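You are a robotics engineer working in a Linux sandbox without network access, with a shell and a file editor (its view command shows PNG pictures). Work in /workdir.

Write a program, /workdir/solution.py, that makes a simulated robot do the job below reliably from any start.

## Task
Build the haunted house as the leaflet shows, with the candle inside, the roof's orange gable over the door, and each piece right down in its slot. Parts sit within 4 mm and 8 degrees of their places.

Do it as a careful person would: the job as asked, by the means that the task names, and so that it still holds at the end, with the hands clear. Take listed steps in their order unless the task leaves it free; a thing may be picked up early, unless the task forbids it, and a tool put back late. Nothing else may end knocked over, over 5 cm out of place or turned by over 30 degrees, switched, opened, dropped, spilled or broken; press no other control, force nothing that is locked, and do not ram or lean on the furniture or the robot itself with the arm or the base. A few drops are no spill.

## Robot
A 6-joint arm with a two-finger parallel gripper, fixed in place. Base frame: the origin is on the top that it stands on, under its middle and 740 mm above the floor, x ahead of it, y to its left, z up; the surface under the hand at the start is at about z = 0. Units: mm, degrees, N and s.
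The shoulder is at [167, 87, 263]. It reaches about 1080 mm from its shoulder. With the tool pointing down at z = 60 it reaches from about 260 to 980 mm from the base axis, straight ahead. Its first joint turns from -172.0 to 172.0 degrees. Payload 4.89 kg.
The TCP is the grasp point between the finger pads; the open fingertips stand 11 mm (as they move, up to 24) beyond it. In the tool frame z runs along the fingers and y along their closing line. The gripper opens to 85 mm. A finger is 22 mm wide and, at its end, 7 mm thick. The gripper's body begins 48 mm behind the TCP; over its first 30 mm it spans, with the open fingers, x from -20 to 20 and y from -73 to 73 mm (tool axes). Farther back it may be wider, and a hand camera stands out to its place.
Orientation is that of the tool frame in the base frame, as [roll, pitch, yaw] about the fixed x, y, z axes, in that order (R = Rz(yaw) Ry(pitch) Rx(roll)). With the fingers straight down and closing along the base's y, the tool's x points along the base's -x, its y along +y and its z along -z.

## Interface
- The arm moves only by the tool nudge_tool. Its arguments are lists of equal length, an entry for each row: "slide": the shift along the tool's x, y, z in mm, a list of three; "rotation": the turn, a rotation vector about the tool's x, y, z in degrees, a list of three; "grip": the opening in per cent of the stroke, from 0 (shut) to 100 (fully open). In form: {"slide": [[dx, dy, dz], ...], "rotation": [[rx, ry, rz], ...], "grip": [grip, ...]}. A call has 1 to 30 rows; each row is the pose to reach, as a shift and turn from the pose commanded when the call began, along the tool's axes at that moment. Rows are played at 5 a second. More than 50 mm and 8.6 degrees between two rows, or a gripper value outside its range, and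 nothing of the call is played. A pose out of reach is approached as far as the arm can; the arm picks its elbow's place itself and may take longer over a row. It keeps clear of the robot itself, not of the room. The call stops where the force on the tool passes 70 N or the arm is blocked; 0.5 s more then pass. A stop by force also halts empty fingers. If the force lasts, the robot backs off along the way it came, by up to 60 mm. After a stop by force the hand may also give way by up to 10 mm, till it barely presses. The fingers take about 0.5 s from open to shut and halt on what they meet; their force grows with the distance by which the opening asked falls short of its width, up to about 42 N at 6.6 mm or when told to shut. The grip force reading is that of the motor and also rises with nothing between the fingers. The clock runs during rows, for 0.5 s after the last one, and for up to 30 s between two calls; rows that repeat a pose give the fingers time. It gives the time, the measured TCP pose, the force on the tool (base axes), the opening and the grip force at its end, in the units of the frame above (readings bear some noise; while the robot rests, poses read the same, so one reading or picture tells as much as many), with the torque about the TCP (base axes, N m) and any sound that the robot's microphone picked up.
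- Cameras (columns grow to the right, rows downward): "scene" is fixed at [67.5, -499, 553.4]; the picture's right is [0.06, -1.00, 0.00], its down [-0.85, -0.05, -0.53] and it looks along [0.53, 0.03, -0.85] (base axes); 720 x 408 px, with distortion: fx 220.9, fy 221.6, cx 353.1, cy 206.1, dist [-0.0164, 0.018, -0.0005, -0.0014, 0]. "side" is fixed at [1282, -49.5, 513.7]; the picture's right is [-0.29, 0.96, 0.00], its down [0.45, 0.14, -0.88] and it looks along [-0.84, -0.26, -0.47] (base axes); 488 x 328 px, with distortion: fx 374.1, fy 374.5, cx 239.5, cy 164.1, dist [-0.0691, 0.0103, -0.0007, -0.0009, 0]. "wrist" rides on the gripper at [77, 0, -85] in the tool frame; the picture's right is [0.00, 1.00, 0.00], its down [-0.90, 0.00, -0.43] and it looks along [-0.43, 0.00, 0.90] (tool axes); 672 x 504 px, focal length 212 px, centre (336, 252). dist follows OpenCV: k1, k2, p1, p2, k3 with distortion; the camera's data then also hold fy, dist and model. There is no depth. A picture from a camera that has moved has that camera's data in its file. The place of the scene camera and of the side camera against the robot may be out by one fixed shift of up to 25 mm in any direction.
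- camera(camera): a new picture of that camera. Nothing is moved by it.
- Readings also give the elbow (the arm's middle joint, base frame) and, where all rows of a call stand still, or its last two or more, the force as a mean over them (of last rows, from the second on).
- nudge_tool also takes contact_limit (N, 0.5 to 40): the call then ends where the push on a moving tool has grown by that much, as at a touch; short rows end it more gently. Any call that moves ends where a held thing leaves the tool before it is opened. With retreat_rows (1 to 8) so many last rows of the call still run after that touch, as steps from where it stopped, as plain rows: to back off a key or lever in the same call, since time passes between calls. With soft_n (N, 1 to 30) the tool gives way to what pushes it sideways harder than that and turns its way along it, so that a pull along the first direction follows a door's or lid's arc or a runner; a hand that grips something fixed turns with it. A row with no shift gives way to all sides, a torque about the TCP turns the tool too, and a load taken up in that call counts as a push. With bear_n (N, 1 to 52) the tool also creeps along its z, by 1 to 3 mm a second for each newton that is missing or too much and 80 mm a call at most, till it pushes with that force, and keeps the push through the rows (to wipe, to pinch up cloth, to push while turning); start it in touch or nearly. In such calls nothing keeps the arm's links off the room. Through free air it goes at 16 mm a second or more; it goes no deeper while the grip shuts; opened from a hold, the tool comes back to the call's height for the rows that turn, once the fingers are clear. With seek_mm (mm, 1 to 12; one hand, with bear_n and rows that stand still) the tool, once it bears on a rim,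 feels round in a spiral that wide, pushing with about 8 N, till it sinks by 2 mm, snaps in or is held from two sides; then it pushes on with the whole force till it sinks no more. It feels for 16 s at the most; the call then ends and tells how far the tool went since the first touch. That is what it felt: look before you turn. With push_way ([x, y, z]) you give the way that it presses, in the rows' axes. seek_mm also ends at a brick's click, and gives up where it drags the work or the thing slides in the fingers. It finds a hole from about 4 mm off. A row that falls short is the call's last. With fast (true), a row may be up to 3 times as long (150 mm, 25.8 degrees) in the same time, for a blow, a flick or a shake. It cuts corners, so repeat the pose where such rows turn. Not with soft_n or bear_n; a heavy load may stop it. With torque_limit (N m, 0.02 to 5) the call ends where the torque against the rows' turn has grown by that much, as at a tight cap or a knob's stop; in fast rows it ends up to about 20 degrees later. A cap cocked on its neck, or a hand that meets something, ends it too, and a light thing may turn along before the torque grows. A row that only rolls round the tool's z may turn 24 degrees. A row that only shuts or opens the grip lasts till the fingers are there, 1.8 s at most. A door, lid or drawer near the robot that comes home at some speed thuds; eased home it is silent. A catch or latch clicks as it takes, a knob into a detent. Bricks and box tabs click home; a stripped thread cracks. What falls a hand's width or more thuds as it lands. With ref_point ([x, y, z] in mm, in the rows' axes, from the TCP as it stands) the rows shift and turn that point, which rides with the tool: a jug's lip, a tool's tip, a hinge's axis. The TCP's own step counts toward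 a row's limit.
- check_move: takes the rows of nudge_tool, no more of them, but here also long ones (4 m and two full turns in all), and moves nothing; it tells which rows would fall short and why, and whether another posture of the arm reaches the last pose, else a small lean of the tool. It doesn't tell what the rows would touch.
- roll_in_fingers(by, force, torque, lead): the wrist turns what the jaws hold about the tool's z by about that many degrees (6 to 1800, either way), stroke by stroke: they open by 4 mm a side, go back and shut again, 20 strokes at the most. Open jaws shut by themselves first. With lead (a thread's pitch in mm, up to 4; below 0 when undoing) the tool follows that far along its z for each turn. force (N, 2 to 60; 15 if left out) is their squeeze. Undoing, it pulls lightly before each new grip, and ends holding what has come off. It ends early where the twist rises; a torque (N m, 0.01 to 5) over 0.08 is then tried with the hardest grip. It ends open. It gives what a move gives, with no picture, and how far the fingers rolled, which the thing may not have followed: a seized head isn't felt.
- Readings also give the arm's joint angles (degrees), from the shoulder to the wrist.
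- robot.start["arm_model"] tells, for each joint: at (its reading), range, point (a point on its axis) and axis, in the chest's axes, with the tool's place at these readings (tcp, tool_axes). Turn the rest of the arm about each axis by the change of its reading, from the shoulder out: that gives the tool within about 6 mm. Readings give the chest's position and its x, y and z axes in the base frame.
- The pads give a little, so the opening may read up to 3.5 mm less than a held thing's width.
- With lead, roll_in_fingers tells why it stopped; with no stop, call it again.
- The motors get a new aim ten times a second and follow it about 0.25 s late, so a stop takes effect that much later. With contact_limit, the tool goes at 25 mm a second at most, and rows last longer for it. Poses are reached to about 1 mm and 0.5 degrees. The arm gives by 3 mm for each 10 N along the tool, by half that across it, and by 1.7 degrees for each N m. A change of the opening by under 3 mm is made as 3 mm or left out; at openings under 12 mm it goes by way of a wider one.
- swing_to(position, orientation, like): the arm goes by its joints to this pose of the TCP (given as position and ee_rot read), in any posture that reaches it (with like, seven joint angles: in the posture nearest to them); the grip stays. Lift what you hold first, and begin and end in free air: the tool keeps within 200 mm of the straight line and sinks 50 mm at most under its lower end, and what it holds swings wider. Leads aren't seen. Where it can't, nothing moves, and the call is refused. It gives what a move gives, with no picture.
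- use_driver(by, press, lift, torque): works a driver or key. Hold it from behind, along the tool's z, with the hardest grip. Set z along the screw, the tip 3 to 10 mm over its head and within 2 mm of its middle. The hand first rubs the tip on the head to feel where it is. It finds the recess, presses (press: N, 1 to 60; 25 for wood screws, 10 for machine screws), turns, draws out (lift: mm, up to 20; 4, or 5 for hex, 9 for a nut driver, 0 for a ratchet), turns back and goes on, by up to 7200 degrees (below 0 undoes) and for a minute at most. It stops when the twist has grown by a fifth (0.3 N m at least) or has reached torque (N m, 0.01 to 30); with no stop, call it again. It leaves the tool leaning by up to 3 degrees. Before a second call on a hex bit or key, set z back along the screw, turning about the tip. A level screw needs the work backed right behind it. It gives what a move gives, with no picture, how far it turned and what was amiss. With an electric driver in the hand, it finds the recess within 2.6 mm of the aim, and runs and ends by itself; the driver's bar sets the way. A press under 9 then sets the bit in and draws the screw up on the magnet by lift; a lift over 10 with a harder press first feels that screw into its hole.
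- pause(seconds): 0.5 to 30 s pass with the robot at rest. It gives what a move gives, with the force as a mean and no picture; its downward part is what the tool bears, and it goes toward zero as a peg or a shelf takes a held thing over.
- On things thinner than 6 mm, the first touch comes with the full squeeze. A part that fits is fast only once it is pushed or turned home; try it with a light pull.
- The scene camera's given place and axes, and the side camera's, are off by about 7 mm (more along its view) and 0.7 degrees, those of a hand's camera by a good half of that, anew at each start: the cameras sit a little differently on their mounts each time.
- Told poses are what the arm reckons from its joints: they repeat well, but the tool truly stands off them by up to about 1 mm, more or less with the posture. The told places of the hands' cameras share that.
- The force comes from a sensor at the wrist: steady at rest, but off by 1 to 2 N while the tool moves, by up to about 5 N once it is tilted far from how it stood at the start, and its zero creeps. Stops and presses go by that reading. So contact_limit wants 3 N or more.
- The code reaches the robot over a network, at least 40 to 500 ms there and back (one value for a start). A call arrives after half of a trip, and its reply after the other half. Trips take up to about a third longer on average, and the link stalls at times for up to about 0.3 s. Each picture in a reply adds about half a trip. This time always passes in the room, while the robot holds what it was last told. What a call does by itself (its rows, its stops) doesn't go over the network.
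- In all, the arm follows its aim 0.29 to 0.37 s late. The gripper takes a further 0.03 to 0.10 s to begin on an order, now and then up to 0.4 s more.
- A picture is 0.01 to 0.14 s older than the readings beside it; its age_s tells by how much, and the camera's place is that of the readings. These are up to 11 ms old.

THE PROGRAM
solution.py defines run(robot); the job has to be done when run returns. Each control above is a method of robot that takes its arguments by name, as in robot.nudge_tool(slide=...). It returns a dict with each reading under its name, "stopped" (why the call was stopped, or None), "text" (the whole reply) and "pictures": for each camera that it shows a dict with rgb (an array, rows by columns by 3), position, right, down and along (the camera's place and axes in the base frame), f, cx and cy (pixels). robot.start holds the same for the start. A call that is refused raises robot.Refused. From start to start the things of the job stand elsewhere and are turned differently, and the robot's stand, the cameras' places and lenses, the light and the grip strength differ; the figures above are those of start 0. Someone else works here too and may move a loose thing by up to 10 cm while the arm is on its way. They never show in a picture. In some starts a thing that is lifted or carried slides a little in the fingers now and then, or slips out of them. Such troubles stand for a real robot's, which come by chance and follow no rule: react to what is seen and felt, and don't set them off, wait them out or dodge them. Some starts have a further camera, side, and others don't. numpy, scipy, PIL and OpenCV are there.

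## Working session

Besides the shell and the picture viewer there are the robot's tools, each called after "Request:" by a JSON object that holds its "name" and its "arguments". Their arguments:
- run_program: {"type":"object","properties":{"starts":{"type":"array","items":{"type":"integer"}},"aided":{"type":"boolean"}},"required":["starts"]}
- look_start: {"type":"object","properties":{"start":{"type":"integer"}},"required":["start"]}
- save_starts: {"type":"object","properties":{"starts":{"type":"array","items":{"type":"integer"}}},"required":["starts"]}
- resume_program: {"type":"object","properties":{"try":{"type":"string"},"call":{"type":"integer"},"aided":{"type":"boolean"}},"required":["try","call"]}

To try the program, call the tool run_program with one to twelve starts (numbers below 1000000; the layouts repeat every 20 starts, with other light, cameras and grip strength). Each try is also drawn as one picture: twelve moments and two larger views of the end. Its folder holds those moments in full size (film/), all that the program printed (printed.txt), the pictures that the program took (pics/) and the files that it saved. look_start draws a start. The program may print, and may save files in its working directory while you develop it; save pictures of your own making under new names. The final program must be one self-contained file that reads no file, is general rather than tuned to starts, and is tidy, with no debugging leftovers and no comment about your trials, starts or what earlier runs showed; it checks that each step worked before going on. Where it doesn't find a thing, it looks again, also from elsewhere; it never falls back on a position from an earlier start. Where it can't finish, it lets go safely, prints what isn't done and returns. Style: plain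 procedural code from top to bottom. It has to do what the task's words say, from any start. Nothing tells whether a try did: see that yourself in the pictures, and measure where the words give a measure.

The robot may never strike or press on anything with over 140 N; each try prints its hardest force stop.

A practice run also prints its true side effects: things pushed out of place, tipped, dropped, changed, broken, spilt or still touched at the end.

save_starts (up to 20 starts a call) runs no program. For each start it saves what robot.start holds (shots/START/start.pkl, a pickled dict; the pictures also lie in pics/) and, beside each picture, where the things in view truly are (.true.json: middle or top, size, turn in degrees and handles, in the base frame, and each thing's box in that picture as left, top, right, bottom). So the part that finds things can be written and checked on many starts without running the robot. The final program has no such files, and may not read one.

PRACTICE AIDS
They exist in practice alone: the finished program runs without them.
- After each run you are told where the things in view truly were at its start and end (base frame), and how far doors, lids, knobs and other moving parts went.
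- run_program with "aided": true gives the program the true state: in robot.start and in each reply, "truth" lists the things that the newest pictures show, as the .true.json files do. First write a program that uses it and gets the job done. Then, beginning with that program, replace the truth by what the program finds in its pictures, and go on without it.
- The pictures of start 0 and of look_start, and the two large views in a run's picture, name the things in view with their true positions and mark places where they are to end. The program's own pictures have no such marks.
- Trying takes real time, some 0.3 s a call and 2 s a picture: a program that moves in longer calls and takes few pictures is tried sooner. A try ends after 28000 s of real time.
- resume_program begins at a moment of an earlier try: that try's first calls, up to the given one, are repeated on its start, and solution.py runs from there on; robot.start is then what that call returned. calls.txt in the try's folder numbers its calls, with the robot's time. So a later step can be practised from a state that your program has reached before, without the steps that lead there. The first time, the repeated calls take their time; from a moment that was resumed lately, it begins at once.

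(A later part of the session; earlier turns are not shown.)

View /workdir/runs/030_start144/film.png

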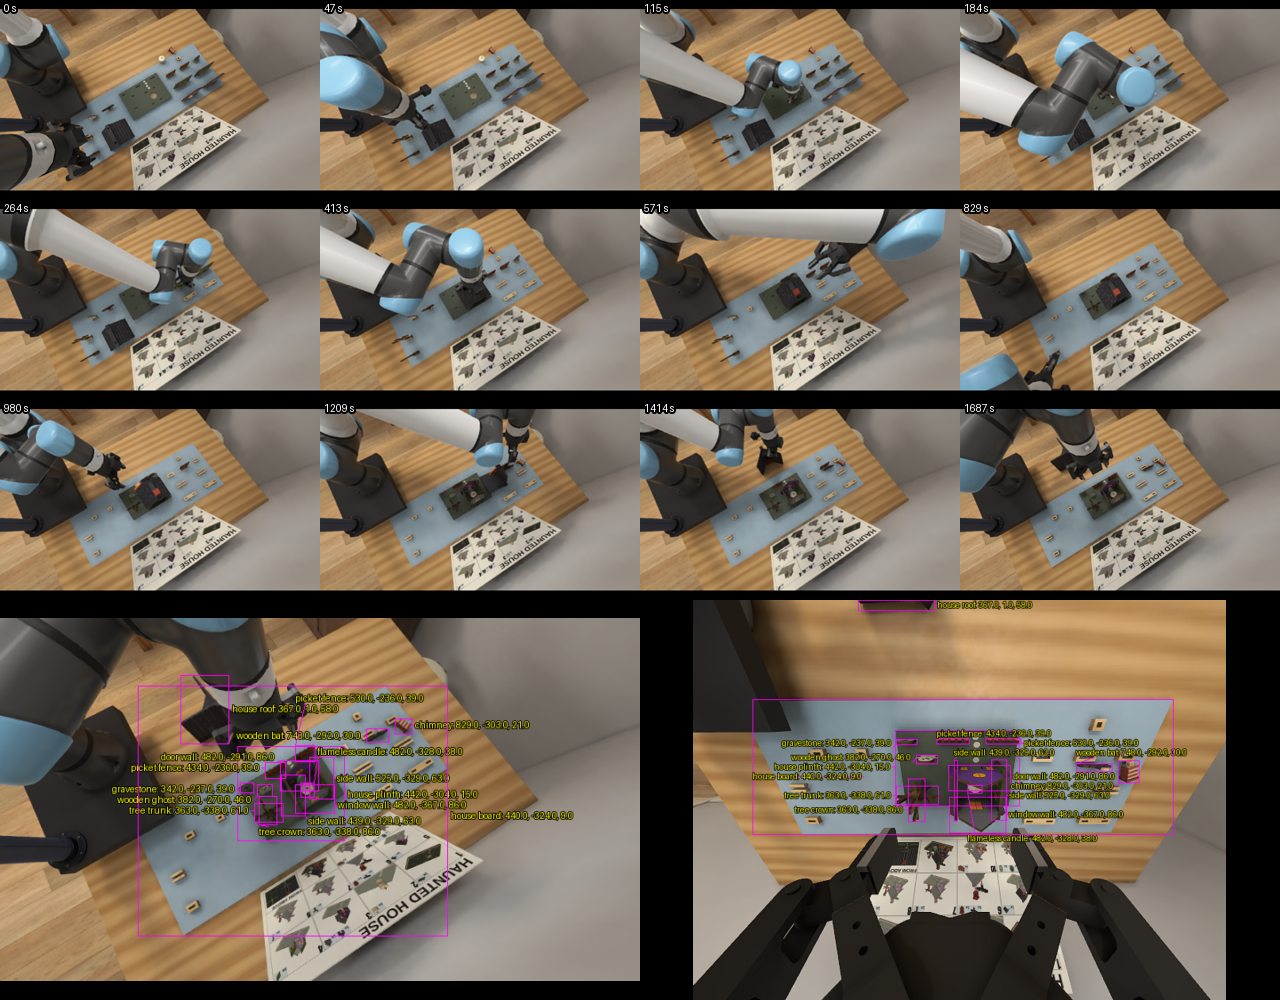

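```bash
cd /workdir; cat src/a_geo.py src/b_kit.py
```

```text
"""Builds the haunted house kit in the order of its leaflet.

Every piece is found by matching a drawing of it to the wrist camera's pictures. A grip is
chosen that clears everything near by, the piece is lowered by feel, and its seat is checked
in a new picture. Lengths are in mm, angles in degrees, poses are 4 x 4 matrices.
"""
from contextlib import suppress
from functools import lru_cache
from itertools import product
from types import SimpleNamespace

import cv2
import numpy as np
from numpy.linalg import inv, norm
from scipy.optimize import least_squares
from scipy.spatial.transform import Rotation


# ---------------------------------------------------------------- poses

def shift(x=0.0, y=0.0, z=0.0):
    pose = np.eye(4)
    pose[:3, 3] = x, y, z
    return pose


def turn(x=0.0, y=0.0, z=0.0):
    """The pose that turns by this rotation vector."""
    pose = np.eye(4)
    pose[:3, :3] = Rotation.from_rotvec([x, y, z], degrees=True).as_matrix()
    return pose


def rotation_vector(pose):
    return Rotation.from_matrix(pose[:3, :3]).as_rotvec(degrees=True)


def moved(pose, points):
    return points @ pose[:3, :3].T + pose[:3, 3]


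def heading(pose):
    return np.degrees(np.arctan2(pose[1, 0], pose[0, 0]))


def apart(item, pose, other):
    """How far the item's middle moves, and how far it turns, from one pose to the other."""
    return norm(moved(pose, item.middle) - moved(other, item.middle)), norm(rotation_vector(inv(pose) @ other))


def slant(pose):
    """How far a pose's z axis is from the vertical."""
    return np.degrees(np.arccos(np.clip(pose[2, 2], -1, 1)))


# ---------------------------------------------------------------- shapes

def mirrored(*half):
    """A symmetric outline from the x, z pairs of its right half."""
    half = np.reshape(half, (-1, 2)).astype(float)
    return np.vstack([half, half[half[:, 0] > 0][::-1] * [-1, 1]])


def oblong(x, y, length, width):
    return np.array([x, y]) + np.array([[-1, -1], [1, -1], [1, 1], [-1, 1]]) * [length / 2, width / 2]


def oval(x, y, length, width, corners=24):
    angles = np.arange(corners) * 2 * np.pi / corners
    return np.column_stack([x + length / 2 * np.cos(angles), y + width / 2 * np.sin(angles)])


def edge_samples(start, end, normals, spacing, round_only=False):
    """Points along an edge, each with its direction and the normals of the two faces beside it."""
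    length = norm(end - start)
    count = max(1, round(length / spacing))
    return [[*(start + (end - start) * (i + 0.5) / count), *(end - start) / length,
             *normals[0], *normals[1], round_only] for i in range(count)]


def mark(outline, level, axis, side, spacing=3):
    """The edges of something drawn on, or cut into, a face."""
    corners = np.insert(outline, axis, level, axis=1)
    normal = np.eye(3)[axis] * side
    return [sample for start, end in zip(corners, np.roll(corners, -1, axis=0))
            for sample in edge_samples(start, end, (normal, normal), spacing)]


def prism(outline, low, high, axis=1, spacing=3):
    """An outline drawn out along one axis, with its edges and a map of the distance from it."""
    if cv2.contourArea(outline.astype(np.float32), oriented=True) < 0:
        outline = outline[::-1]
    along = np.roll(outline, -1, axis=0) - outline
    sides = np.insert(along[:, ::-1] * [1, -1] / norm(along, axis=1)[:, None], axis, 0, axis=1)
    ends = [np.insert(outline, axis, level, axis=1) for level in (low, high)]
    edges = []
    for i, side in enumerate(sides):
        for corners, sign in zip(ends, (-1, 1)):
            edges += edge_samples(corners[i], corners[(i + 1) % len(sides)],
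                                  (side, sign * np.eye(3)[axis]), spacing)
        edges += edge_samples(ends[0][i], ends[1][i], (side, sides[i - 1]), spacing,
                              side @ sides[i - 1] > 0.85)
    origin = outline.min(axis=0) - 30
    inside = np.zeros((2 * np.ptp(outline, axis=0) + 121).astype(int)[::-1], np.uint8)
    cv2.fillPoly(inside, [np.round((outline - origin) * 32).astype(np.int32)], 1, shift=4)
    distance = (cv2.distanceTransform(1 - inside, cv2.DIST_L2, 5)
                - cv2.distanceTransform(inside, cv2.DIST_L2, 5) + inside) / 2
    corners = np.vstack(ends)
    return SimpleNamespace(axis=axis, origin=origin, distance=distance, edges=edges,
                           corners=corners, low=corners.min(axis=0), high=corners.max(axis=0))


def block(x, y, length, width, low, high, spacing=3):
    return prism(oblong(x, y, length, width), low, high, 2, spacing)


def solid_distance(solid, points):
    """How far points lie outside a prism; below 0 inside it."""
    flat = (np.delete(points, solid.axis, axis=-1) - solid.origin) * 2
    cell = np.clip(np.round(flat), 0, np.array(solid.distance.shape[::-1]) - 1).astype(int)
    across = solid.distance[cell[..., 1], cell[..., 0]] + np.maximum(norm(flat - cell, axis=-1) - 1, 0) / 2
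    depth = points[..., solid.axis]
    beyond = np.maximum(solid.low[solid.axis] - depth, depth - solid.high[solid.axis])
    return np.hypot(np.maximum(across, 0), np.maximum(beyond, 0)) + np.minimum(np.maximum(across, beyond), 0)


def thing(name, solids, marks=(), unpainted=(), also_found=(), **more):
    """A rigid thing made of prisms; its pose stays None until it has been seen."""
    edges = np.array([e for solid in solids for e in solid.edges] + list(marks))
    corners = np.vstack([solid.corners for solid in solids])
    low, high = corners.min(axis=0), corners.max(axis=0)
    inner = np.random.default_rng(0).uniform(low, high, (1500, 3))
    for patch in unpainted:
        inner = inner[solid_distance(patch, inner) > 1]
    inner = inner[np.min([solid_distance(solid, inner) for solid in solids], axis=0) < -1.2][:40]
    return SimpleNamespace(name=name, solids=solids, edges=edges, corners=corners, inner=inner, pose=None,
                           surface=np.vstack([edges[:, :3], corners]), middle=(low + high) / 2,
                           also_found=also_found, **more)


def placed(item, pose):
    """A copy of a thing at another pose."""
    return SimpleNamespace(**{**vars(item), "pose": pose})


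def grounded(piece, attitude):
    """The piece in this attitude, resting on the table with its middle over the origin."""
    x, y, _ = moved(attitude, piece.middle)
    return shift(-x, -y, -moved(attitude, piece.corners)[:, 2].min()) @ attitude


def distance_to(item, points):
    local = moved(inv(item.pose), points)
    return np.min([solid_distance(solid, local) for solid in item.solids], axis=0)


def clearance(mover, items, enough=30.0):
    """The least gap between a thing and the others or the table, up to `enough`."""
    own = moved(mover.pose, mover.surface)
    least = min(enough, own[:, 2].min())
    for item in items:
        theirs = moved(item.pose, item.surface)
        for body, bounds, points in ((item, theirs, own), (mover, own, theirs)):
            near = ((points > bounds.min(axis=0) - enough) & (points < bounds.max(axis=0) + enough)).all(axis=1)
            if near.any():
                least = min(least, distance_to(body, points[near]).min())
    return least


def open_share(items, points, eye):
    """How much of the way from the eye to each point these things leave open, from 0 to 1."""
    share = np.ones(len(points))
    for item in items:
        start, way = moved(inv(item.pose), eye), (points - eye) @ item.pose[:3, :3] + 1e-9
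        for solid in item.solids:
            bounds = np.sort([(solid.low + 0.3 - start) / way, (solid.high - 0.3 - start) / way], axis=0)
            enter, leave = np.maximum(bounds[0].max(axis=1), 0), np.minimum(bounds[1].min(axis=1), share)
            near = np.flatnonzero(enter < leave)
            steps = np.linspace(enter[near], leave[near], 26)[1:-1]
            inside = solid_distance(solid, start + steps[..., None] * way[near]) < -0.3
            share[near] = np.where(inside, steps, share[near]).min(axis=0)
    return share


def hidden(items, points, eye):
    return open_share(items, points, eye) < 1


def fingertip(opening):
    """How far the fingertips stand beyond the TCP at this opening."""
    return np.sqrt(57.5 ** 2 - (opening / 2 - 5.7) ** 2) - 33


@lru_cache(maxsize=None)
def hand(opening):
    """The gripper with its camera and the wrist, in the tool's frame."""
    y, z = opening / 2, fingertip(opening)
    pad = np.array([[y, z], [y + 7.5, z], [y + 9, z - 38], [y, z - 38]])
    links = np.array([[y + 1, z - 38], [y + 26, z - 39], [y + 32, z - 46], [66 + y / 7, -78],
                      [60 + y / 7, -92], [5, -92], [5, -72]])
    solids = [prism(pad * [side, 1], -11, 11, 0) for side in (-1, 1)]
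    solids += [prism(links * [side, 1], -17, 17, 0, 6) for side in (-1, 1)]
    solids += [block(0, 0, 40, 60, -110, -50, 6), block(-42, 0, 22, 54, -128, -92, 6),
               block(80, 0, 32, 46, -124, -88, 6), block(50, 0, 30, 14, -140, -106, 6),
               prism(oval(0, 0, 78, 78), -200, -110, 2, 12),
               prism(oval(0, 0, 116, 116), -300, -200, 2, 20)]
    return thing("hand", solids)


@lru_cache(maxsize=None)
def jaws(opening):
    """The part of the hand that its own camera sees."""
    return thing("jaws", hand(opening).solids[:5])


# ---------------------------------------------------------------- the kit
# A piece's frame has z up and x along its face, with the origin in the middle of the edge it stands on.
# The plinth's and the board's frames have x to the right and y to the back, seen from the door.

THICK = 5.0
BOARD_TOP, HOLDER_TOP, PLINTH_TOP = 6.0, 18.0, 24.0
FLIP = turn(x=180)


def grips(width, frame, leans, bite, cost=0, yaws=(0, 180)):
    """Ways to pinch along a frame's y axis, the fingertips reaching `bite` beyond its origin."""
    return [SimpleNamespace(width=width, cost=cost, sink=0, exact=True,
                            pose=frame @ turn(z=yaw) @ FLIP @ turn(y=lean) @ shift(z=bite - fingertip(width)))
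            for lean in leans for yaw in yaws]


def by_faces(*points):
    """Grips on both faces of a flat piece, from all round; the first point is the preferred one."""
    return [grip for i, (x, z) in enumerate(points)
            for grip in grips(THICK, shift(x, 0, z), range(0, 360, 15 if i else 10), 14, 25 * bool(i))]


def by_edges(width, z, spin=0, cost=40):
    """Grips across a flat piece, from all round."""
    return grips(width, shift(z=z) @ turn(y=spin) @ turn(z=90), range(0, 360, 15), 11, cost)


def by_rim(sheet):
    """Grips on both faces all along a flat piece's rim, for when it has come to lie anyhow."""
    rim = [edge for edge in sheet.edges if edge[1] > 2][::6]
    return [grip for x, _, z, _, _, _, out, _, up, *_ in rim
            for leans, bite, cost in (((0, 30, -30, 60, -60), 14, 260), ((0,), 7, 420))
            for grip in grips(THICK, shift(x, 0, z) @ turn(y=np.degrees(np.arctan2(out, up))) @ shift(z=-bite / 2),
                              leans, bite / 2, cost)]


def opposite_edges(sheet, pad):
    """Where pads this wide can pinch a flat piece's rim: frames with their widths and lengths of contact."""
    steps = np.arange(-90, 91)
    grid = np.array([[[x, 0, z] for z in steps] for x in steps])
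    for spin in range(0, 180, 15):
        frame = shift(*(sheet.low + sheet.high) / 2) @ turn(y=spin)
        inside = solid_distance(sheet, moved(frame, grid)) < 0
        for middle in range(pad // 2, len(steps) - pad // 2, 5):
            band = inside[:, middle - pad // 2:middle + pad // 2 + 1]
            filled = np.flatnonzero(band.any(axis=1))
            gaps = np.diff(filled, prepend=-99, append=999) > 15
            for left, right in product(filled[gaps[:-1]], filled[gaps[1:]]):
                sides = band[left:left + 2].any(axis=0), band[right - 1:right + 1].any(axis=0)
                contact = (sides[0] & sides[1])[1:-1].sum()
                if 8 < right - left < 78 and contact > 1 and all(side.sum() > 6 or not side[::pad].any() for side in sides):
                    yield frame @ shift((left + right) / 2 - 90, 0, middle - 90) @ turn(z=90), right - left + 1, contact


def off_a_surface(sheet):
    """Shallow grips across a flat piece, with the ends of the pads or, leaning, with a corner of each."""
    ways = []
    for pad, leans in ((22, (0,)), (10, (30, -30, 45, -45, 57, -57))):
        for frame, width, contact in opposite_edges(sheet, pad):
            square = abs(frame[:3, 1]).max() > 0.999 and contact > 5
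            cost = 60 + 0.6 * norm(frame[:3, 3] - (sheet.low + sheet.high) / 2) + 8 * max(9 - contact, 0)
            for face, lean, yaw in product((90, -90), leans if square or pad == 22 or contact == 9 else (), (0, 180)):
                pose = (frame @ turn(y=face) @ shift(z=-THICK / 2) @ turn(z=yaw) @ FLIP @ turn(y=lean)
                        @ shift(11 * np.sign(lean), 0, -fingertip(width)))
                ways.append(SimpleNamespace(width=width, sink=4, cost=cost + 100 * (not square), exact=square, pose=pose))
    return ways


def flat(name, colour, outline, drawn, grips, stands=(), pinched=None, **more):
    """A piece cut from plywood and painted alike on both faces; `pinched` is its rim as the pads meet it."""
    sheet = prism(outline, -THICK / 2, THICK / 2, spacing=2.5)
    rim = sheet if pinched is None else prism(pinched, -THICK / 2, THICK / 2)
    marks = [e for side in (-1, 1) for shape in drawn for e in mark(shape, side * THICK / 2, 1, side)]
    return thing(name, [sheet], marks, [prism(shape, -9, 9) for shape in drawn], colour=colour, flat=True,
                 alike=[np.eye(4), turn(z=180)], rests=[turn(x=90), turn(x=-90), *stands],
                 grips=grips + by_rim(sheet) + off_a_surface(rim), **more)


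def make_plinth():
    slots = [(-66, -13, 16.4), (-14, -13, 16.4), (-66, 63, 16.4), (-14, 63, 16.4), (79, 35, 18.4),
             (60, -34, 14.4), (100, -66, 22.4), (-88, -68, 30.4), (8, -68, 30.4)]
    drawn = [oblong(x, y, length, 5.4) for x, y, length in slots] + [oval(-40, 25, 38, 38)]
    drawn += [oval(x, y, 14, 12, 12) for x, y in ((-40.5, -26.4), (-37.5, -42.1), (-40.5, -57.8), (-37.5, -73.4))]
    return thing("plinth", [block(0, 0, 250, 170, BOARD_TOP, PLINTH_TOP, 5)],
                 [e for shape in drawn for e in mark(shape, PLINTH_TOP, 2, 1, 4)], colour=(74, 79, 63),
                 flat=False, rests=[np.eye(4)])


def make_board():
    """The board with the holders that the flat pieces are supplied in."""
    holders = [(-215, 135, 82), (-360, 135, 82), (-215, 50, 60), (-360, 50, 60), (-190, -30, 44), (-285, -30, 44),
               (-375, -30, 36), (205, -40, 23), (300, -40, 28), (375, 130, 32), (375, 40, 36)]
    solids = [block(x, y, length, 19, BOARD_TOP, HOLDER_TOP, 5) for x, y, length in holders]
    solids += [block(-290, -95, 23, 23, BOARD_TOP, HOLDER_TOP, 5), block(0, 20, 860, 320, 0, BOARD_TOP, 10)]
    return thing("board", solids, colour=None)


def make_leaflet():
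    """The room to leave for the leaflet on its easel behind the board, and for the wall behind that."""
    return thing("leaflet", [prism(np.array([[192.0, 0], [390, 0], [390, 270]]), -215, 265, 0, 12),
                             prism(oblong(440, 350, 100, 700), -800, 800, 0, 200)], colour=None)


def make_stand():
    """The robot's own stand, foot and mast, in the base frame."""
    solids = [block(7.5, -42.5, 285, 345, 74, 100, 10), prism(oval(0, 0, 230, 230), 0, 74, 2, 30),
              prism(oval(60, 0, 150, 150), 100, 200, 2, 30), prism(oval(-95, -175, 60, 60, 12), 100, 800, 2, 30)]
    return placed(thing("stand", solids, colour=(60, 60, 62)), np.eye(4))


def make_pieces(plinth):
    """The pieces in the leaflet's order. Each has a seat on its base, and holders that it fits, its own first."""
    gable = (0, 135.4, 37, 95, 39.5, 82, 40.3, 74, 40.3, 39, 45.7, 39, 45.7, 84.8, 56, 73.5, 56, 0,
             34, 0, 34, -8.4, 32, -11.4, 20, -11.4, 18, -8.4, 18, 0)
    gable_grips = by_faces((0, 97), (0, 62), (-28, 22), (28, 22)) + by_edges(76, 93) + by_edges(76, 99)
    gable_holders = [shift(-215, 135, HOLDER_TOP), shift(-360, 135, HOLDER_TOP)]
    rails = [shift(-215, 50, BOARD_TOP), shift(-360, 50, BOARD_TOP)]
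    candle = thing("candle", [prism(oval(0, 0, 36, 36), 0, 33.3, 2), prism(oval(0, 0, 6, 6, 12), 39, 48, 2)],
                   colour=(215, 200, 167), flat=False, alike=[turn(z=z) for z in range(0, 360, 90)],
                   rests=[np.eye(4)], also_found=[turn(y=90)], base=plinth, seat=shift(-40, 25, 12), holders=[],
                   grips=grips(36, shift(z=26), (0,), 8.5, 0, range(0, 360, 15))
                   + grips(36, shift(z=17), (-135, -90, -45, 45, 90, 135), 8, 20, range(0, 360, 15)))
    door_wall = flat("door wall", (74, 46, 90), mirrored(*gable, 12, 0, 12, 37, 0, 48),
                     [oval(0, 76, 24, 24), oblong(-26, 30, 14, 22), oblong(26, 30, 14, 22)],
                     base=plinth, seat=shift(-40, -13, PLINTH_TOP), holders=gable_holders, grips=gable_grips)
    window_wall = flat("window wall", (90, 85, 86), mirrored(*gable), [oblong(0, 45, 26, 38)],
                       base=plinth, seat=shift(-40, 63, PLINTH_TOP), holders=gable_holders[::-1], grips=gable_grips)
    side_walls = [flat(f"{side} wall", (63, 84, 37),
                       mirrored(52, 78, 52, 0, 44, 0, 40.7, 6, 40.7, 39, 35.3, 39, 35.3, 6, 32, 0),
                       [oblong(-16, 39.5, 16, 26), oblong(16, 39.5, 16, 26)],
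                       base=plinth, seat=shift(x, 25, PLINTH_TOP) @ turn(z=-90),
                       holders=[rail @ stood for rail in rails[::order]
                                for stood in (np.eye(4), shift(-39, 0, 52) @ turn(y=90), shift(39, 0, 52) @ turn(y=-90))],
                       stands=[np.eye(4), turn(y=90), turn(y=-90)],
                       grips=by_faces((0, 46), (-20, 50), (20, 50), (0, 28)) + by_edges(78, 39, 90))
                  for side, x, order in (("right", 3, 1), ("left", -83, -1))]
    panels = [shift(48 * side, y, 24) @ turn(y=48 * side) @ turn(x=90) for side in (-1, 1) for y in (-32, 0, 32)]
    roof = thing("roof", [prism(mirrored(9, 91.6, 9, 71, 73, 0, 66.5, 0, 0, 73.5), -58, 58, spacing=4)],
                 mark(oblong(0, 36, 9.4, 9.4), 91.6, 2, 1) + mark(oblong(0, -40, 9.4, 5.4), 91.6, 2, 1)
                 + [e for side in (-1, 1) for e in mark(mirrored(0, 73.5, 20, 51.5), 58 * side, 1, side)],
                 colour=(45, 42, 43), flat=False, alike=[np.eye(4)],
                 rests=[np.eye(4), turn(x=90), turn(x=-90), turn(y=125), turn(y=-125)],
                 base=plinth, seat=shift(-40, 25, 84.3), holders=[],
                 grips=grips(18, shift(z=83) @ turn(z=90), range(-30, 31, 10), 9.5)
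                 + [grip for y in (-35, 35) for grip in grips(18, shift(0, y, 83) @ turn(z=90), range(-90, 91, 15), 2, 40)]
                 + [grip for panel in panels for grip in grips(THICK, panel, range(0, 360, 15), 10, 40)])
    bat = flat("bat", (40, 36, 37),
               mirrored(0, 35, 2, 35, 4, 40, 6, 32, 8, 30, 19, 38, 35, 34, 33, 21, 26, 22, 20, 17, 13, 20, 6.5, 15,
                        6, 0, 4.5, 0, 4.5, -6, 3, -9), [oval(x, 26.5, 4.4, 4.4, 8) for x in (-2.6, 2.6)],
               base=roof, seat=shift(0, -40, 91.6), holders=[shift(205, -40, HOLDER_TOP)],
               grips=by_faces((0, 22), (-18, 27), (18, 27)) + by_edges(69, 28) + by_edges(12, 5))
    stripes = [e for side in (-1, 1) for z in (8, 17.5, 27) for e in mark(oblong(0, z, 19, 4.7), 10 * side, 0, side)]
    chimney = thing("chimney", [block(0, 0, 24.6, 24.6, 30.6, 35.5), block(0, 0, 20, 20, 0, 30.6),
                                block(0, 0, 9, 9, -10, 0)],
                    stripes, colour=(134, 66, 50), flat=False, alike=[np.eye(4), turn(z=180)],
                    rests=[turn(y=85.5) @ turn(z=z) for z in range(0, 360, 90)], also_found=[np.eye(4), np.eye(4), FLIP],
                    base=roof, seat=shift(0, 36, 91.6), holders=[shift(-290, -95, HOLDER_TOP) @ turn(z=z) for z in (0, 90)],
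                    grips=[grip for width, z, leans, bite, cost in (
                        (24.6, 26, (0, 15, -15), 14, 0), (24.6, 32, range(0, 360, 15), 3, 30),
                        (20, 15, (90, -90), 7, 30), (20, 12, range(60, 301, 15), 1, 60), (20, 15, (90, -90), -3, 160),
                        (9, -12, (90, -90), 4, 200))
                        for grip in grips(width, shift(z=z), leans, bite, cost, range(0, 360, 90))]
                    + grips(45.5, shift(z=12.75) @ turn(x=90), range(0, 360, 30), 5, 120))
    trunk = flat("trunk", (70, 48, 31),
                 mirrored(2.7, 37, 2.7, 68, 5, 73, 10, 72, 11, 65, 22, 66, 28, 86, 34, 84, 30, 64, 41, 62, 40, 55,
                          25, 56, 11, 50, 11, 16, 17, 0, 9, 0, 9, -8.4, 7, -11.4), [],
                 base=plinth, seat=shift(79, 35, PLINTH_TOP), holders=[shift(375, 130, HOLDER_TOP)],
                 grips=by_faces((0, 40), (0, 14), (-22, 61), (22, 61)) + by_edges(22, 32))
    crown = flat("crown", (105, 78, 46),
                 mirrored(0, 124, 5, 120, 7.5, 82.5, 20, 85.5, 23.5, 105, 29, 104, 27.5, 86, 39, 84.5, 38, 78,
                          23, 78, 10, 66, 11, 0, 2.7, 0, 2.7, 37), [],
                 base=plinth, seat=shift(79, 35, PLINTH_TOP) @ turn(z=-90),
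                 holders=[shift(375, 40, BOARD_TOP), *rails],
                 grips=by_faces((0, 100), (0, 72), (0, 45), (0, 18)) + by_edges(20.5, 52) + by_edges(21, 30))
    gravestone = flat("gravestone", (110, 105, 100),
                      mirrored(0, 42, 6, 40.8, 11.3, 37.3, 14.8, 32, 16, 26, 16, 0, 11, 0, 11, -8.4, 9, -11.4),
                      [mirrored(2, 34.5, 2, 28.5, 7.5, 28.5, 7.5, 24.5, 2, 24.5, 2, 11)],
                      base=plinth, seat=shift(100, -66, PLINTH_TOP), holders=[shift(-375, -30, HOLDER_TOP)],
                      grips=by_faces((0, 22), (0, 30), (0, 5)) + by_edges(32, 22) + by_edges(32, 12))
    ghost = flat("ghost", (156, 150, 135),
                 mirrored(0, 56, 5.4, 55, 10, 52, 13, 47.4, 14, 42, 14, 29.5, 19, 32, 21, 28.5, 14.3, 18.5,
                          17, 0, 7, 0, 7, -8.4, 5, -11.4), [oval(x, z, 5, 7, 8) for x, z in ((-5, 41), (5, 41), (0, 31))],
                 pinched=mirrored(0, 56, 5.4, 55, 10, 52, 13, 47.4, 19, 32, 21, 28.5, 17, 0, 7, 0, 7, -8.4, 5, -11.4),
                 base=plinth, seat=shift(60, -34, PLINTH_TOP), holders=[shift(300, -40, HOLDER_TOP), *trunk.holders],
                 grips=by_faces((-4, 40), (4, 40), (0, 28), (0, 10)) + by_edges(41, 28))
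    fence_holders = [shift(-190, -30, HOLDER_TOP), shift(-285, -30, HOLDER_TOP)]
    fences = [flat(f"{side} fence", (141, 71, 26),
                   mirrored(0, 41, 4, 35, 4, 29, 9, 29, 9, 35, 13, 41, 17, 35, 17, 29, 22, 29, 22, 35, 26, 41,
                            30, 35, 30, 0, 15, 0, 15, -8.4, 13, -11.4),
                   [oblong(x, 15, 5, 15) for x in (-19.5, -6.5, 6.5, 19.5)],
                   base=plinth, seat=shift(x, -68, PLINTH_TOP), holders=fence_holders[::order],
                   grips=by_faces((0, 21), (-16, 21), (16, 21)) + by_edges(60, 22, cost=0))
              for side, x, order in (("right", 8, 1), ("left", -88, -1))]
    pieces = [candle, door_wall, window_wall, *side_walls, roof, bat, chimney, trunk, crown, gravestone, ghost, *fences]
    for piece in pieces:
        piece.rests, piece.also_found = ([grounded(piece, way) for way in ways] for ways in (piece.rests, piece.also_found))
    return pieces
```

```bash
cd /workdir; cat src/d_motion.py src/e_find.py
```

```text
# ---------------------------------------------------------------- moving

class Setback(Exception):
    """A step did not work; it may be tried again after a new look."""


class NoWay(Setback):
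    """The arm cannot get to where it was meant to go."""


def tool_pose(reply):
    pose = shift(*reply["position"])
    pose[:3, :3] = Rotation.from_euler("xyz", reply["ee_rot"], degrees=True).as_matrix()
    return pose


def camera_pose(picture):
    pose = shift(*picture["position"])
    axes = np.column_stack([picture[key] for key in ("right", "down", "along")])
    pose[:3, :3] = Rotation.from_matrix(axes).as_matrix()
    return pose


def measure_arm(start):
    """The lengths of the arm's links."""
    model = start["arm_model"]
    points, axes = np.array(model["point"]), np.array(model["axis"])
    planar = points - np.outer(points @ axes[1], axes[1])
    wrist = points[5] + (points[6] - points[5]) @ axes[5] * axes[5]
    return SimpleNamespace(shoulder=points[0] + start["chest position"], offset=(wrist - points[0]) @ axes[1],
                           upper=norm(planar[3] - planar[1]), fore=norm(planar[4] - planar[3]),
                           link=norm(wrist - points[5]), hand=norm(wrist - model["tcp"]))


def posture(cell, pose):
    """With the tool at this pose: the first and last joint's angles, the arm's stretch and its wrist joints."""
    arm = cell.arm
    wrist = pose[:3, 3] - arm.hand * pose[:3, 2]
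    x, y, _ = wrist - arm.shoulder
    first = np.arctan2(y, x) - np.arcsin(min(1, arm.offset / np.hypot(x, y)))
    across = np.array([-np.sin(first), np.cos(first), 0])
    last = np.arctan2(across @ pose[:3, 0], across @ pose[:3, 1])
    knuckle = wrist - arm.link * (pose[:3, 1] * np.sin(last) - pose[:3, 0] * np.cos(last))
    joints = np.array([wrist, knuckle, knuckle - arm.offset * across])
    return SimpleNamespace(first=np.degrees(first), last=np.degrees(last), across=across, joints=joints,
                           stretch=norm(joints[2] - arm.shoulder) / (arm.upper + arm.fore))


def within_range(cell, pose):
    """A quick test of whether the arm can have the tool at this pose."""
    if slant(pose) < 108:
        return False
    joints = posture(cell, pose)
    return abs(joints.last) < 165 and 0.148 < joints.stretch < 0.99


def arm_room(cell, pose):
    """The gap round the wrist joints and the forearm."""
    arm, joints = cell.arm, posture(cell, pose)
    way = joints.joints[2] - arm.shoulder
    bend = np.arccos(np.clip((arm.upper ** 2 + way @ way - arm.fore ** 2) / (2 * arm.upper * norm(way)), -1, 1))
    elbow = arm.shoulder + moved(turn(*-np.degrees(bend) * joints.across), way) * arm.upper / norm(way)
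    chain = [*joints.joints, elbow]
    points = np.vstack([np.linspace(start, end, 8) for start, end in zip(chain, chain[1:])])
    return min(points[:, 2].min(), *(distance_to(item, points).min() for item in surroundings(cell)), 1000) - 62


def unwound(cell, pose):
    """A pose as position, lean and yaw, the yaw counted on so that the last joint stays in its range."""
    axis = np.cross([0, 0, -1], pose[:3, 2])
    lean = axis / max(norm(axis), 1e-9) * (180 - slant(pose))
    yaw = heading(turn(*-lean) @ pose)
    joints = posture(cell, pose)
    return np.array([*pose[:3, 3], *lean, yaw + 360 * round((180 + joints.first - joints.last - yaw) / 360)])


def path(cell, stops, step=45.0, swing=8.0, start=None):
    """Poses that lead through the stops in short steps."""
    poses, here = [], unwound(cell, cell.tool if start is None else start)
    for stop in stops:
        way = unwound(cell, stop) - here
        count = int(max(1, np.ceil(norm(way[:3]) / step), np.ceil((norm(way[3:6]) + abs(way[6])) / swing)))
        for point in here + np.outer(np.arange(1, count + 1) / count, way):
            poses.append(shift(*point[:3]) @ turn(*point[3:6]) @ turn(z=point[6]) @ FLIP)
        here = here + way
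    return poses


def as_rows(cell, poses):
    """The rows for these poses; turns are counted on past half a circle."""
    steps, turns = [inv(cell.tool) @ pose for pose in poses], [np.zeros(3)]
    for step in steps:
        short = rotation_vector(step)
        long = short * (1 - 360 / max(norm(short), 1e-9))
        turns.append(long if norm(short) > 10 and norm(long - turns[-1]) < norm(short - turns[-1]) else short)
    return dict(slide=[step[:3, 3].tolist() for step in steps], rotation=np.array(turns[1:]).tolist(),
                grip=[cell.opening / 85 * 100] * len(steps))


def reachable(cell, stops):
    """Asks the robot whether the arm can go through these poses."""
    poses = next(rows for size in (1, 2, 4) if len(rows := path(cell, stops, 120 * size, 35 * size)) <= 30)
    try:
        text = cell.robot.check_move(**as_rows(cell, poses))  #dev
        if "would fall short" in text: log("     short:", stops[-1][:3, 3].round(), str(text["would fall short"])[:200].replace("\n", " "))  #dev
        return "would fall short" not in text  #dev
        return "would fall short" not in cell.robot.check_move(**as_rows(cell, poses))
    except cell.robot.Refused:
        return False


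def play(cell, poses, touch=None):
    """Moves through the poses; with `touch` only until the tool pushes that hard. Tells if it got there."""
    options = {} if touch is None else {"contact_limit": touch}
    for first in range(0, len(poses), 30):
        rows = poses[first:first + 30]
        reply = cell.robot.nudge_tool(**as_rows(cell, rows), **options)
        cell.measured, cell.width = tool_pose(reply), reply["gripper_width"]
        cell.reply = reply  #dev
        miss = inv(rows[-1]) @ cell.measured
        # The arm rests a little off its aim, so the aim is only drawn part of the way to the reading.
        share = 0.4 if norm(miss[:3, 3]) < 1.2 and not reply["stopped"] else 1.0
        cell.tool = rows[-1] @ shift(*share * miss[:3, 3]) @ turn(*share * rotation_vector(miss))
        if reply["stopped"] and (touch is None or "70" in reply["stopped"]): log("   stopped", brief(reply), reply["stopped"])  #dev
        if "heard" in reply["text"]: log("   SOUND", [l for l in reply["text"].split("\n") if "heard" in l])  #dev
        if norm(miss[:3, 3]) > 5 and not reply["stopped"]: log("   MISS", show(miss), reply["text"][:300].replace("\n", " "))  #dev
        if cell.held is not None and cell.width < cell.opening + 2:
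            piece, cell.held = cell.held, None
            piece.pose, piece.lost_at, piece.on = None, moved(cell.measured @ cell.hold, piece.middle), None
            raise Setback(f"the {piece.name} slipped out of the fingers")
        if reply["stopped"] or norm(miss[:3, 3]) > 5:
            return False
    return True


def go(cell, stops, step=45.0):
    poses = path(cell, stops, step)
    if not play(cell, poses + poses[-1:]):
        raise Setback("the arm was stopped on its way")


def set_fingers(cell, opening):
    cell.opening = min(opening, 85)
    play(cell, [cell.tool])


def at_height(pose, height):
    return shift(z=height - pose[2, 3]) @ pose


def surroundings(cell, *left_out):
    return [item for item in cell.things
            if item.pose is not None and all(item is not other for other in (*left_out, cell.held))]


def room(cell, pose, opening, enough=30.0):
    """The gap that the arm, with what it holds, would have at this pose."""
    movers = [placed(hand(round(opening)), pose)]
    if cell.held is not None:
        movers.append(placed(cell.held, pose @ cell.hold))
    return min(arm_room(cell, pose) + 10, *(clearance(mover, surroundings(cell), enough) for mover in movers))


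def route(cell, goal, opening):
    """The lowest way up, across and down to the goal that clears everything; None if there is none."""
    lowest = max(cell.tool[2, 3], goal[2, 3])
    for margin, rising in ((22, True), (22, False), (8, True), (8, False)):
        refusals = 0
        for height in np.arange(lowest, max(lowest, 340) + 1, 15):
            stops = [at_height(cell.tool, height) if rising else cell.tool, at_height(goal, height), goal]
            across = path(cell, stops[1:2], 35, 15, stops[0])
            if refusals < 3 and all(room(cell, pose, opening, margin) >= margin for pose in stops[:1] + across[::-1]):
                if reachable(cell, stops):
                    return stops
                refusals += 1
    return None


def travel(cell, goal, opening=None):
    """Goes to the goal, by way of the middle of the table if the direct way is barred."""
    opening = cell.width if opening is None else min(opening, 85)
    stops = route(cell, goal, max(opening, cell.width))
    if stops is None:
        detour = route(cell, cell.rest, cell.width)
        if detour is not None:
            go(cell, detour)
            stops = route(cell, goal, max(opening, cell.width))
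    if stops is None:
        raise NoWay("there is no clear way for the arm")
    if cell.held is None and abs(opening - cell.opening) > 1:
        go(cell, stops[:1])
        cell.opening = opening
    go(cell, stops)


# ---------------------------------------------------------------- finding things

def take_view(cell):
    picture = cell.robot.camera(camera="wrist")
    cell.truth = picture.get("truth", [])  #dev
    logview(cell, picture)  #dev
    picture = picture["pictures"]["wrist"]
    gripper = placed(jaws(round(cell.width)), camera_pose(picture) @ inv(cell.camera))
    return make_view(picture, cell.mount, cell.tint, gripper)


def viewpoint(cell, target, azimuth, slope, distance):
    """The tool pose from which the camera looks down at the target, past the fingers."""
    aim = shift(*target) @ turn(z=azimuth) @ turn(y=slope) @ shift(z=distance)
    return aim @ FLIP @ turn(y=18) @ shift(*-cell.camera[:3, 3])


def look_from(cell, candidates, count):
    """Takes pictures from the first few candidates that are free, within reach and well apart."""
    views, used = [], []
    for azimuth, pose in candidates:
        if len(views) == count:
            break
        if any(abs((azimuth - other + 180) % 360 - 180) < 55 for other in used):
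            continue
        if not within_range(cell, pose) or room(cell, pose, 85) < 30:
            continue
        if not reachable(cell, [at_height(pose, max(pose[2, 3], cell.tool[2, 3])), pose]):
            continue
        with suppress(NoWay):
            travel(cell, pose, 85)
            views.append(take_view(cell))
            used.append(azimuth)
    if not views:
        raise NoWay("there is no place to look from")
    return views


def look_over(cell, target, count=2, distance=330):
    """Pictures of a stretch of the table."""
    front = heading(cell.plinth.pose) - 90
    return look_from(cell, [(front + side, viewpoint(cell, target, front + side, 25, distance + extra))
                            for extra in (0, 70) for side in (0, 75, -75, 135, -135, 180)], count)


def look_at(cell, item, pose, count=2):
    """Close pictures of a thing, from the sides that show most of it."""
    target, rated = moved(pose, item.middle), []
    blank = SimpleNamespace(focal=1.0, centre=np.full(2, 100.0), size=np.full(2, 200))
    for side, slope, distance in product(range(0, 360, 30), (40, 22), (235, 310)):
        azimuth = heading(cell.board.pose) + side
        tool = viewpoint(cell, target, azimuth, slope, distance)
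        blank.pose, blank.focal = tool @ cell.camera, 40.0
        seen = len(seen_edges(item, pose, blank, surroundings(cell, item))[0])
        facing = abs((blank.pose[:3, 3] - target) @ pose[:3, 1]) / distance
        effort = abs(unwound(cell, tool)[6] - unwound(cell, cell.tool)[6])
        rated.append((seen * (0.5 + facing) / distance / (1 + effort / 400), azimuth, tool))
    rated.sort(key=lambda entry: -entry[0])
    return look_from(cell, [entry[1:] for entry in rated], count)


def find_plinth(cell):
    """Finds the plinth from above, and on it measures how the camera sits on the hand."""
    plinth = cell.plinth
    go(cell, [at_height(cell.tool, max(cell.tool[2, 3], 340))])
    for x, y in ((540, -130), (520, 200), (420, -400), (720, -100), (350, 400)):
        pose = shift(x, y, 340) @ turn(z=180) @ FLIP @ turn(y=10)
        if not reachable(cell, [pose]):
            continue
        travel(cell, pose, 85)
        views = [take_view(cell)]
        found = search(plinth, (x, y), 560, views, [], tumbled=False)
        log("plinth search", [round(float(f), 2) for f, _ in found[:3]])  #dev
        if not found or found[0][0] < 0.3:
            continue
        plinth.pose = cell.board.pose = cell.leaflet.pose = found[0][1]
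        follow(cell)
        cell.rest = plinth.pose @ shift(0, -30, 300) @ turn(z=-90) @ FLIP
        for aside, side, slope, distance in ((40, 90, 30, 310), (60, 0, 5, 230), (0, 0, 42, 290), (-60, 0, 15, 250),
                                             (-30, -90, 32, 330)):
            target, azimuth = moved(plinth.pose, np.array([aside, 0, PLINTH_TOP])), heading(plinth.pose) - 90 + side
            views += look_from(cell, [(azimuth, viewpoint(cell, target, azimuth + veer, slope, distance + extra))
                                      for extra in (0, 50) for veer in (0, -25, 25, -50, 50)], 1)
        cell.mount, fit = calibrate(plinth, views)
        log("calib", len(views), cell.mount[:3, 3].round(1), rotation_vector(cell.mount).round(2), round(fit, 2), versus(cell, plinth))  #dev
        if fit > 0.6:
            cell.tint = colour_cast(plinth, views)
            log("tint", cell.tint)  #dev
            for view in views:
                view.rgb /= cell.tint
            return views
        for item in (plinth, cell.board, cell.leaflet, *cell.pieces):
            item.pose = None
        cell.mount = np.eye(4)
    raise Setback("the plinth was not found")


def find_board(cell, views):
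    """Measures the board by its rim and its holders; the plinth stands in its middle."""
    board = cell.board
    board.pose = cell.plinth.pose
    for target in ((-290, -60, 20), (250, 40, 20)):
        views = views + look_over(cell, moved(board.pose, np.array(target)))
    board.pose, fit = refine(board, board.pose, views, surroundings(cell, board), SLIDING, (10, 6, 3, 2, 1.5))
    log("board", round(fit, 2), show(inv(cell.plinth.pose) @ board.pose))  #dev
    if fit < 0.4:
        raise Setback("the board was not found")
    cell.leaflet.pose = board.pose
    follow(cell)
    return views


def follow(cell):
    """Pieces that sit in a holder or a seat go where its bearer has been seen to go."""
    for piece in cell.pieces:
        if piece.on is not None and piece.on[0].pose is not None:
            piece.pose = piece.on[0].pose @ piece.on[1]


def update(cell, item, views):
    """Measures a bearer anew where the pictures show enough of it; tells whether they do."""
    others = surroundings(cell, item) + ([placed(cell.held, cell.measured @ cell.hold)] if cell.held else [])
    if edges_in_view(item, views, others) < 80:
        return True
    pose, fit = max((refine(item, item.pose, views, others, SLIDING, reaches)
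                     for reaches in ((2, 1.5, 1.5), (9, 5, 3, 2, 1.5))), key=lambda result: result[1])
    log("   update", item.name, round(fit, 2), show(inv(item.pose) @ pose), versus(cell, placed(item, pose)))  #dev
    if fit > 0.5:
        item.pose = pose
        follow(cell)
    return fit > 0.5


def gable_to_front(cell, pose):
    """Looks at an end of the roof; returns its pose, turned round if need be so that its front is orange."""
    target = moved(pose, np.array([0, 0, 58.0]))
    ways = [heading(pose) + end + veer for veer in (0, 25, -25, 45, -45) for end in (-90, 90)]
    ways.sort(key=lambda way: abs((way - heading(cell.board.pose) + 270) % 360 - 180) > 100)
    view, = look_from(cell, [(way, viewpoint(cell, target, way, slope, 270)) for slope in (45, 33) for way in ways], 1)
    side = np.sign((view.pose[:3, 3] - target) @ pose[:3, 1])
    points = moved(pose, np.array([[x, 58 * side, z] for x in (-6, 0, 6) for z in (56, 61)]))
    red, green, blue = np.median(sample(view.rgb, project(view, points)[None])[0], axis=0) + 5
    log("   gable", side, red, green, blue)  #dev
    orange = red > 1.45 * green and red > 2 * blue
    return pose if orange == (side < 0) else pose @ turn(z=180)


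def slots_for(cell, piece):
    """A piece's seat and its holders, each as a bearer and a pose on it, in every way round that fits."""
    slots = [(piece.base, piece.seat)] + [(cell.board, holder) for holder in piece.holders]
    return [(bearer, slot @ twin) for bearer, slot in slots if bearer.pose is not None for twin in piece.alike]


def slot_at(cell, piece, pose):
    """The seat or holder that a piece at this pose is right down in, if any."""
    for bearer, slot in slots_for(cell, piece):
        distance, angle = apart(piece, pose, bearer.pose @ slot)
        if distance < 3.2 and (slant(pose) if piece.name == "candle" else angle) < 6.5:
            return bearer, slot
    return None


def confirm(cell, piece, pose):
    """Looks closely at where a piece should be; keeps its pose and returns True if it is there."""
    piece.pose = pose
    views = look_at(cell, piece, pose)
    if piece.base.pose is not None and distance_to(piece.base, pose[None, :3, 3])[0] < 30:
        update(cell, piece.base, views)
    others = surroundings(cell, piece)
    pose, fit = refine(piece, piece.pose, views, others, ROCKING)
    if fit < 0.45 or piece.on is None:
        for _, other_pose in search(piece, moved(pose, piece.middle), 110, views, others)[:1]:
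            pose, fit = max((pose, fit + 0.01), refine(piece, other_pose, views, others, ROCKING), key=lambda pair: pair[1])
    paint, slot = painted_share(piece, pose, views, others), slot_at(cell, piece, pose)
    log("  confirm", piece.name, "fit %.2f paint %.2f" % (fit, paint), slot[0].name if slot else "loose", show(inv(piece.pose) @ pose), versus(cell, placed(piece, pose)))  #dev
    if fit < 0.36 or (slot is None and (fit < 0.42 or paint < 0.04 or fit + paint < 0.57)):
        piece.pose, piece.on, piece.lost_at = None, None, moved(pose, piece.middle)
        return False
    if apart(piece, pose, piece.pose)[0] > 30:
        piece.on = None
        return confirm(cell, piece, pose)
    if piece.name == "roof":
        pose = gable_to_front(cell, pose)
        slot = slot_at(cell, piece, pose)
    piece.pose, piece.on = pose, slot
    if slot is not None:
        piece.pose = slot[0].pose @ slot[1]
        if slot[0] is cell.board:
            piece.pose = refine(piece, piece.pose, views, others, NUDGED)[0]
    return True


def look_for(cell, piece, place):
    """Searches a stretch of the table for a piece; tells whether it was found."""
    views, others = look_over(cell, place, 3), surroundings(cell)
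    found = search(piece, place, 260, views, others)
    for bearer, slot in slots_for(cell, piece):
        if clearance(placed(piece, bearer.pose @ slot), surroundings(cell, cell.board, cell.plinth, bearer), 3) > -2:
            pose, fit = refine(piece, bearer.pose @ slot, views, others, NUDGED)
            if fit > max(found[0][0] if found else 0, 0.45) and painted_share(piece, pose, views, others) > 0.3:
                found.insert(0, (fit, pose))
    log("  search", piece.name, cell.count, place.round(), [round(float(f), 2) for f, _ in found[:4]])  #dev
    return bool(found) and found[0][0] > 0.3 and confirm(cell, piece, found[0][1])


def find(cell, piece):
    """Makes sure where a piece is: where it was, else near there, else anywhere on the table."""
    with suppress(NoWay):
        if piece.pose is not None and confirm(cell, piece, piece.pose):
            return
    places = np.array([[-290, 60], [270, 60], [0, -110], [-290, -140], [0, 120], [200, -140], [-480, 40], [-100, -300]])
    if piece.lost_at is not None:
        near = np.clip(moved(inv(cell.board.pose), piece.lost_at)[:2], places.min(axis=0), (400, 150))
        places = [near, *places[np.argsort(norm(places - near, axis=1))]]
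    for x, y in places:
        piece.pose = piece.on = None
        with suppress(NoWay):
            if look_for(cell, piece, moved(cell.board.pose, np.array([x, y, 0.0]))):
                return
    raise Setback(f"the {piece.name} was not found")


def survey(cell, views):
    """A first guess at the loose pieces, so that the hand keeps clear of them."""
    for piece in cell.pieces:
        if piece.on is None:
            found = search(piece, cell.board.pose[:2, 3], 560, views[-6:], surroundings(cell), tumbled=False)
            log("survey", piece.name, [round(float(f), 2) for f, _ in found[:4]], versus(cell, placed(piece, found[0][1])) if found else "")  #dev
            if found and found[0][0] > 0.3:
                piece.pose = found[0][1]


def inspect(cell):
    """Looks over the house; pieces that are not seen where they were seated count as not done."""
    views = look_over(cell, moved(cell.plinth.pose, np.array([0, 0, 70.0])), 3)
    if not update(cell, cell.plinth, views):
        for fit, pose in search(cell.plinth, cell.plinth.pose[:2, 3], 260, views, [], tumbled=False)[:1]:
            cell.plinth.pose = pose if fit > 0.4 else cell.plinth.pose
            follow(cell)
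    for piece in cell.pieces:
        others = surroundings(cell, piece)
        if piece.done and edges_in_view(piece, views, others) > 0.45 * len(piece.edges):
            pose, fit = refine(piece, piece.pose, views, others, NUDGED)
            piece.done = fit > 0.36 and slot_at(cell, piece, pose) is not None
            log("  inspect", piece.name, "%.2f" % fit, "share %.2f" % (edges_in_view(piece, views, others) / len(piece.edges)), piece.done, versus(cell, piece))  #dev
```

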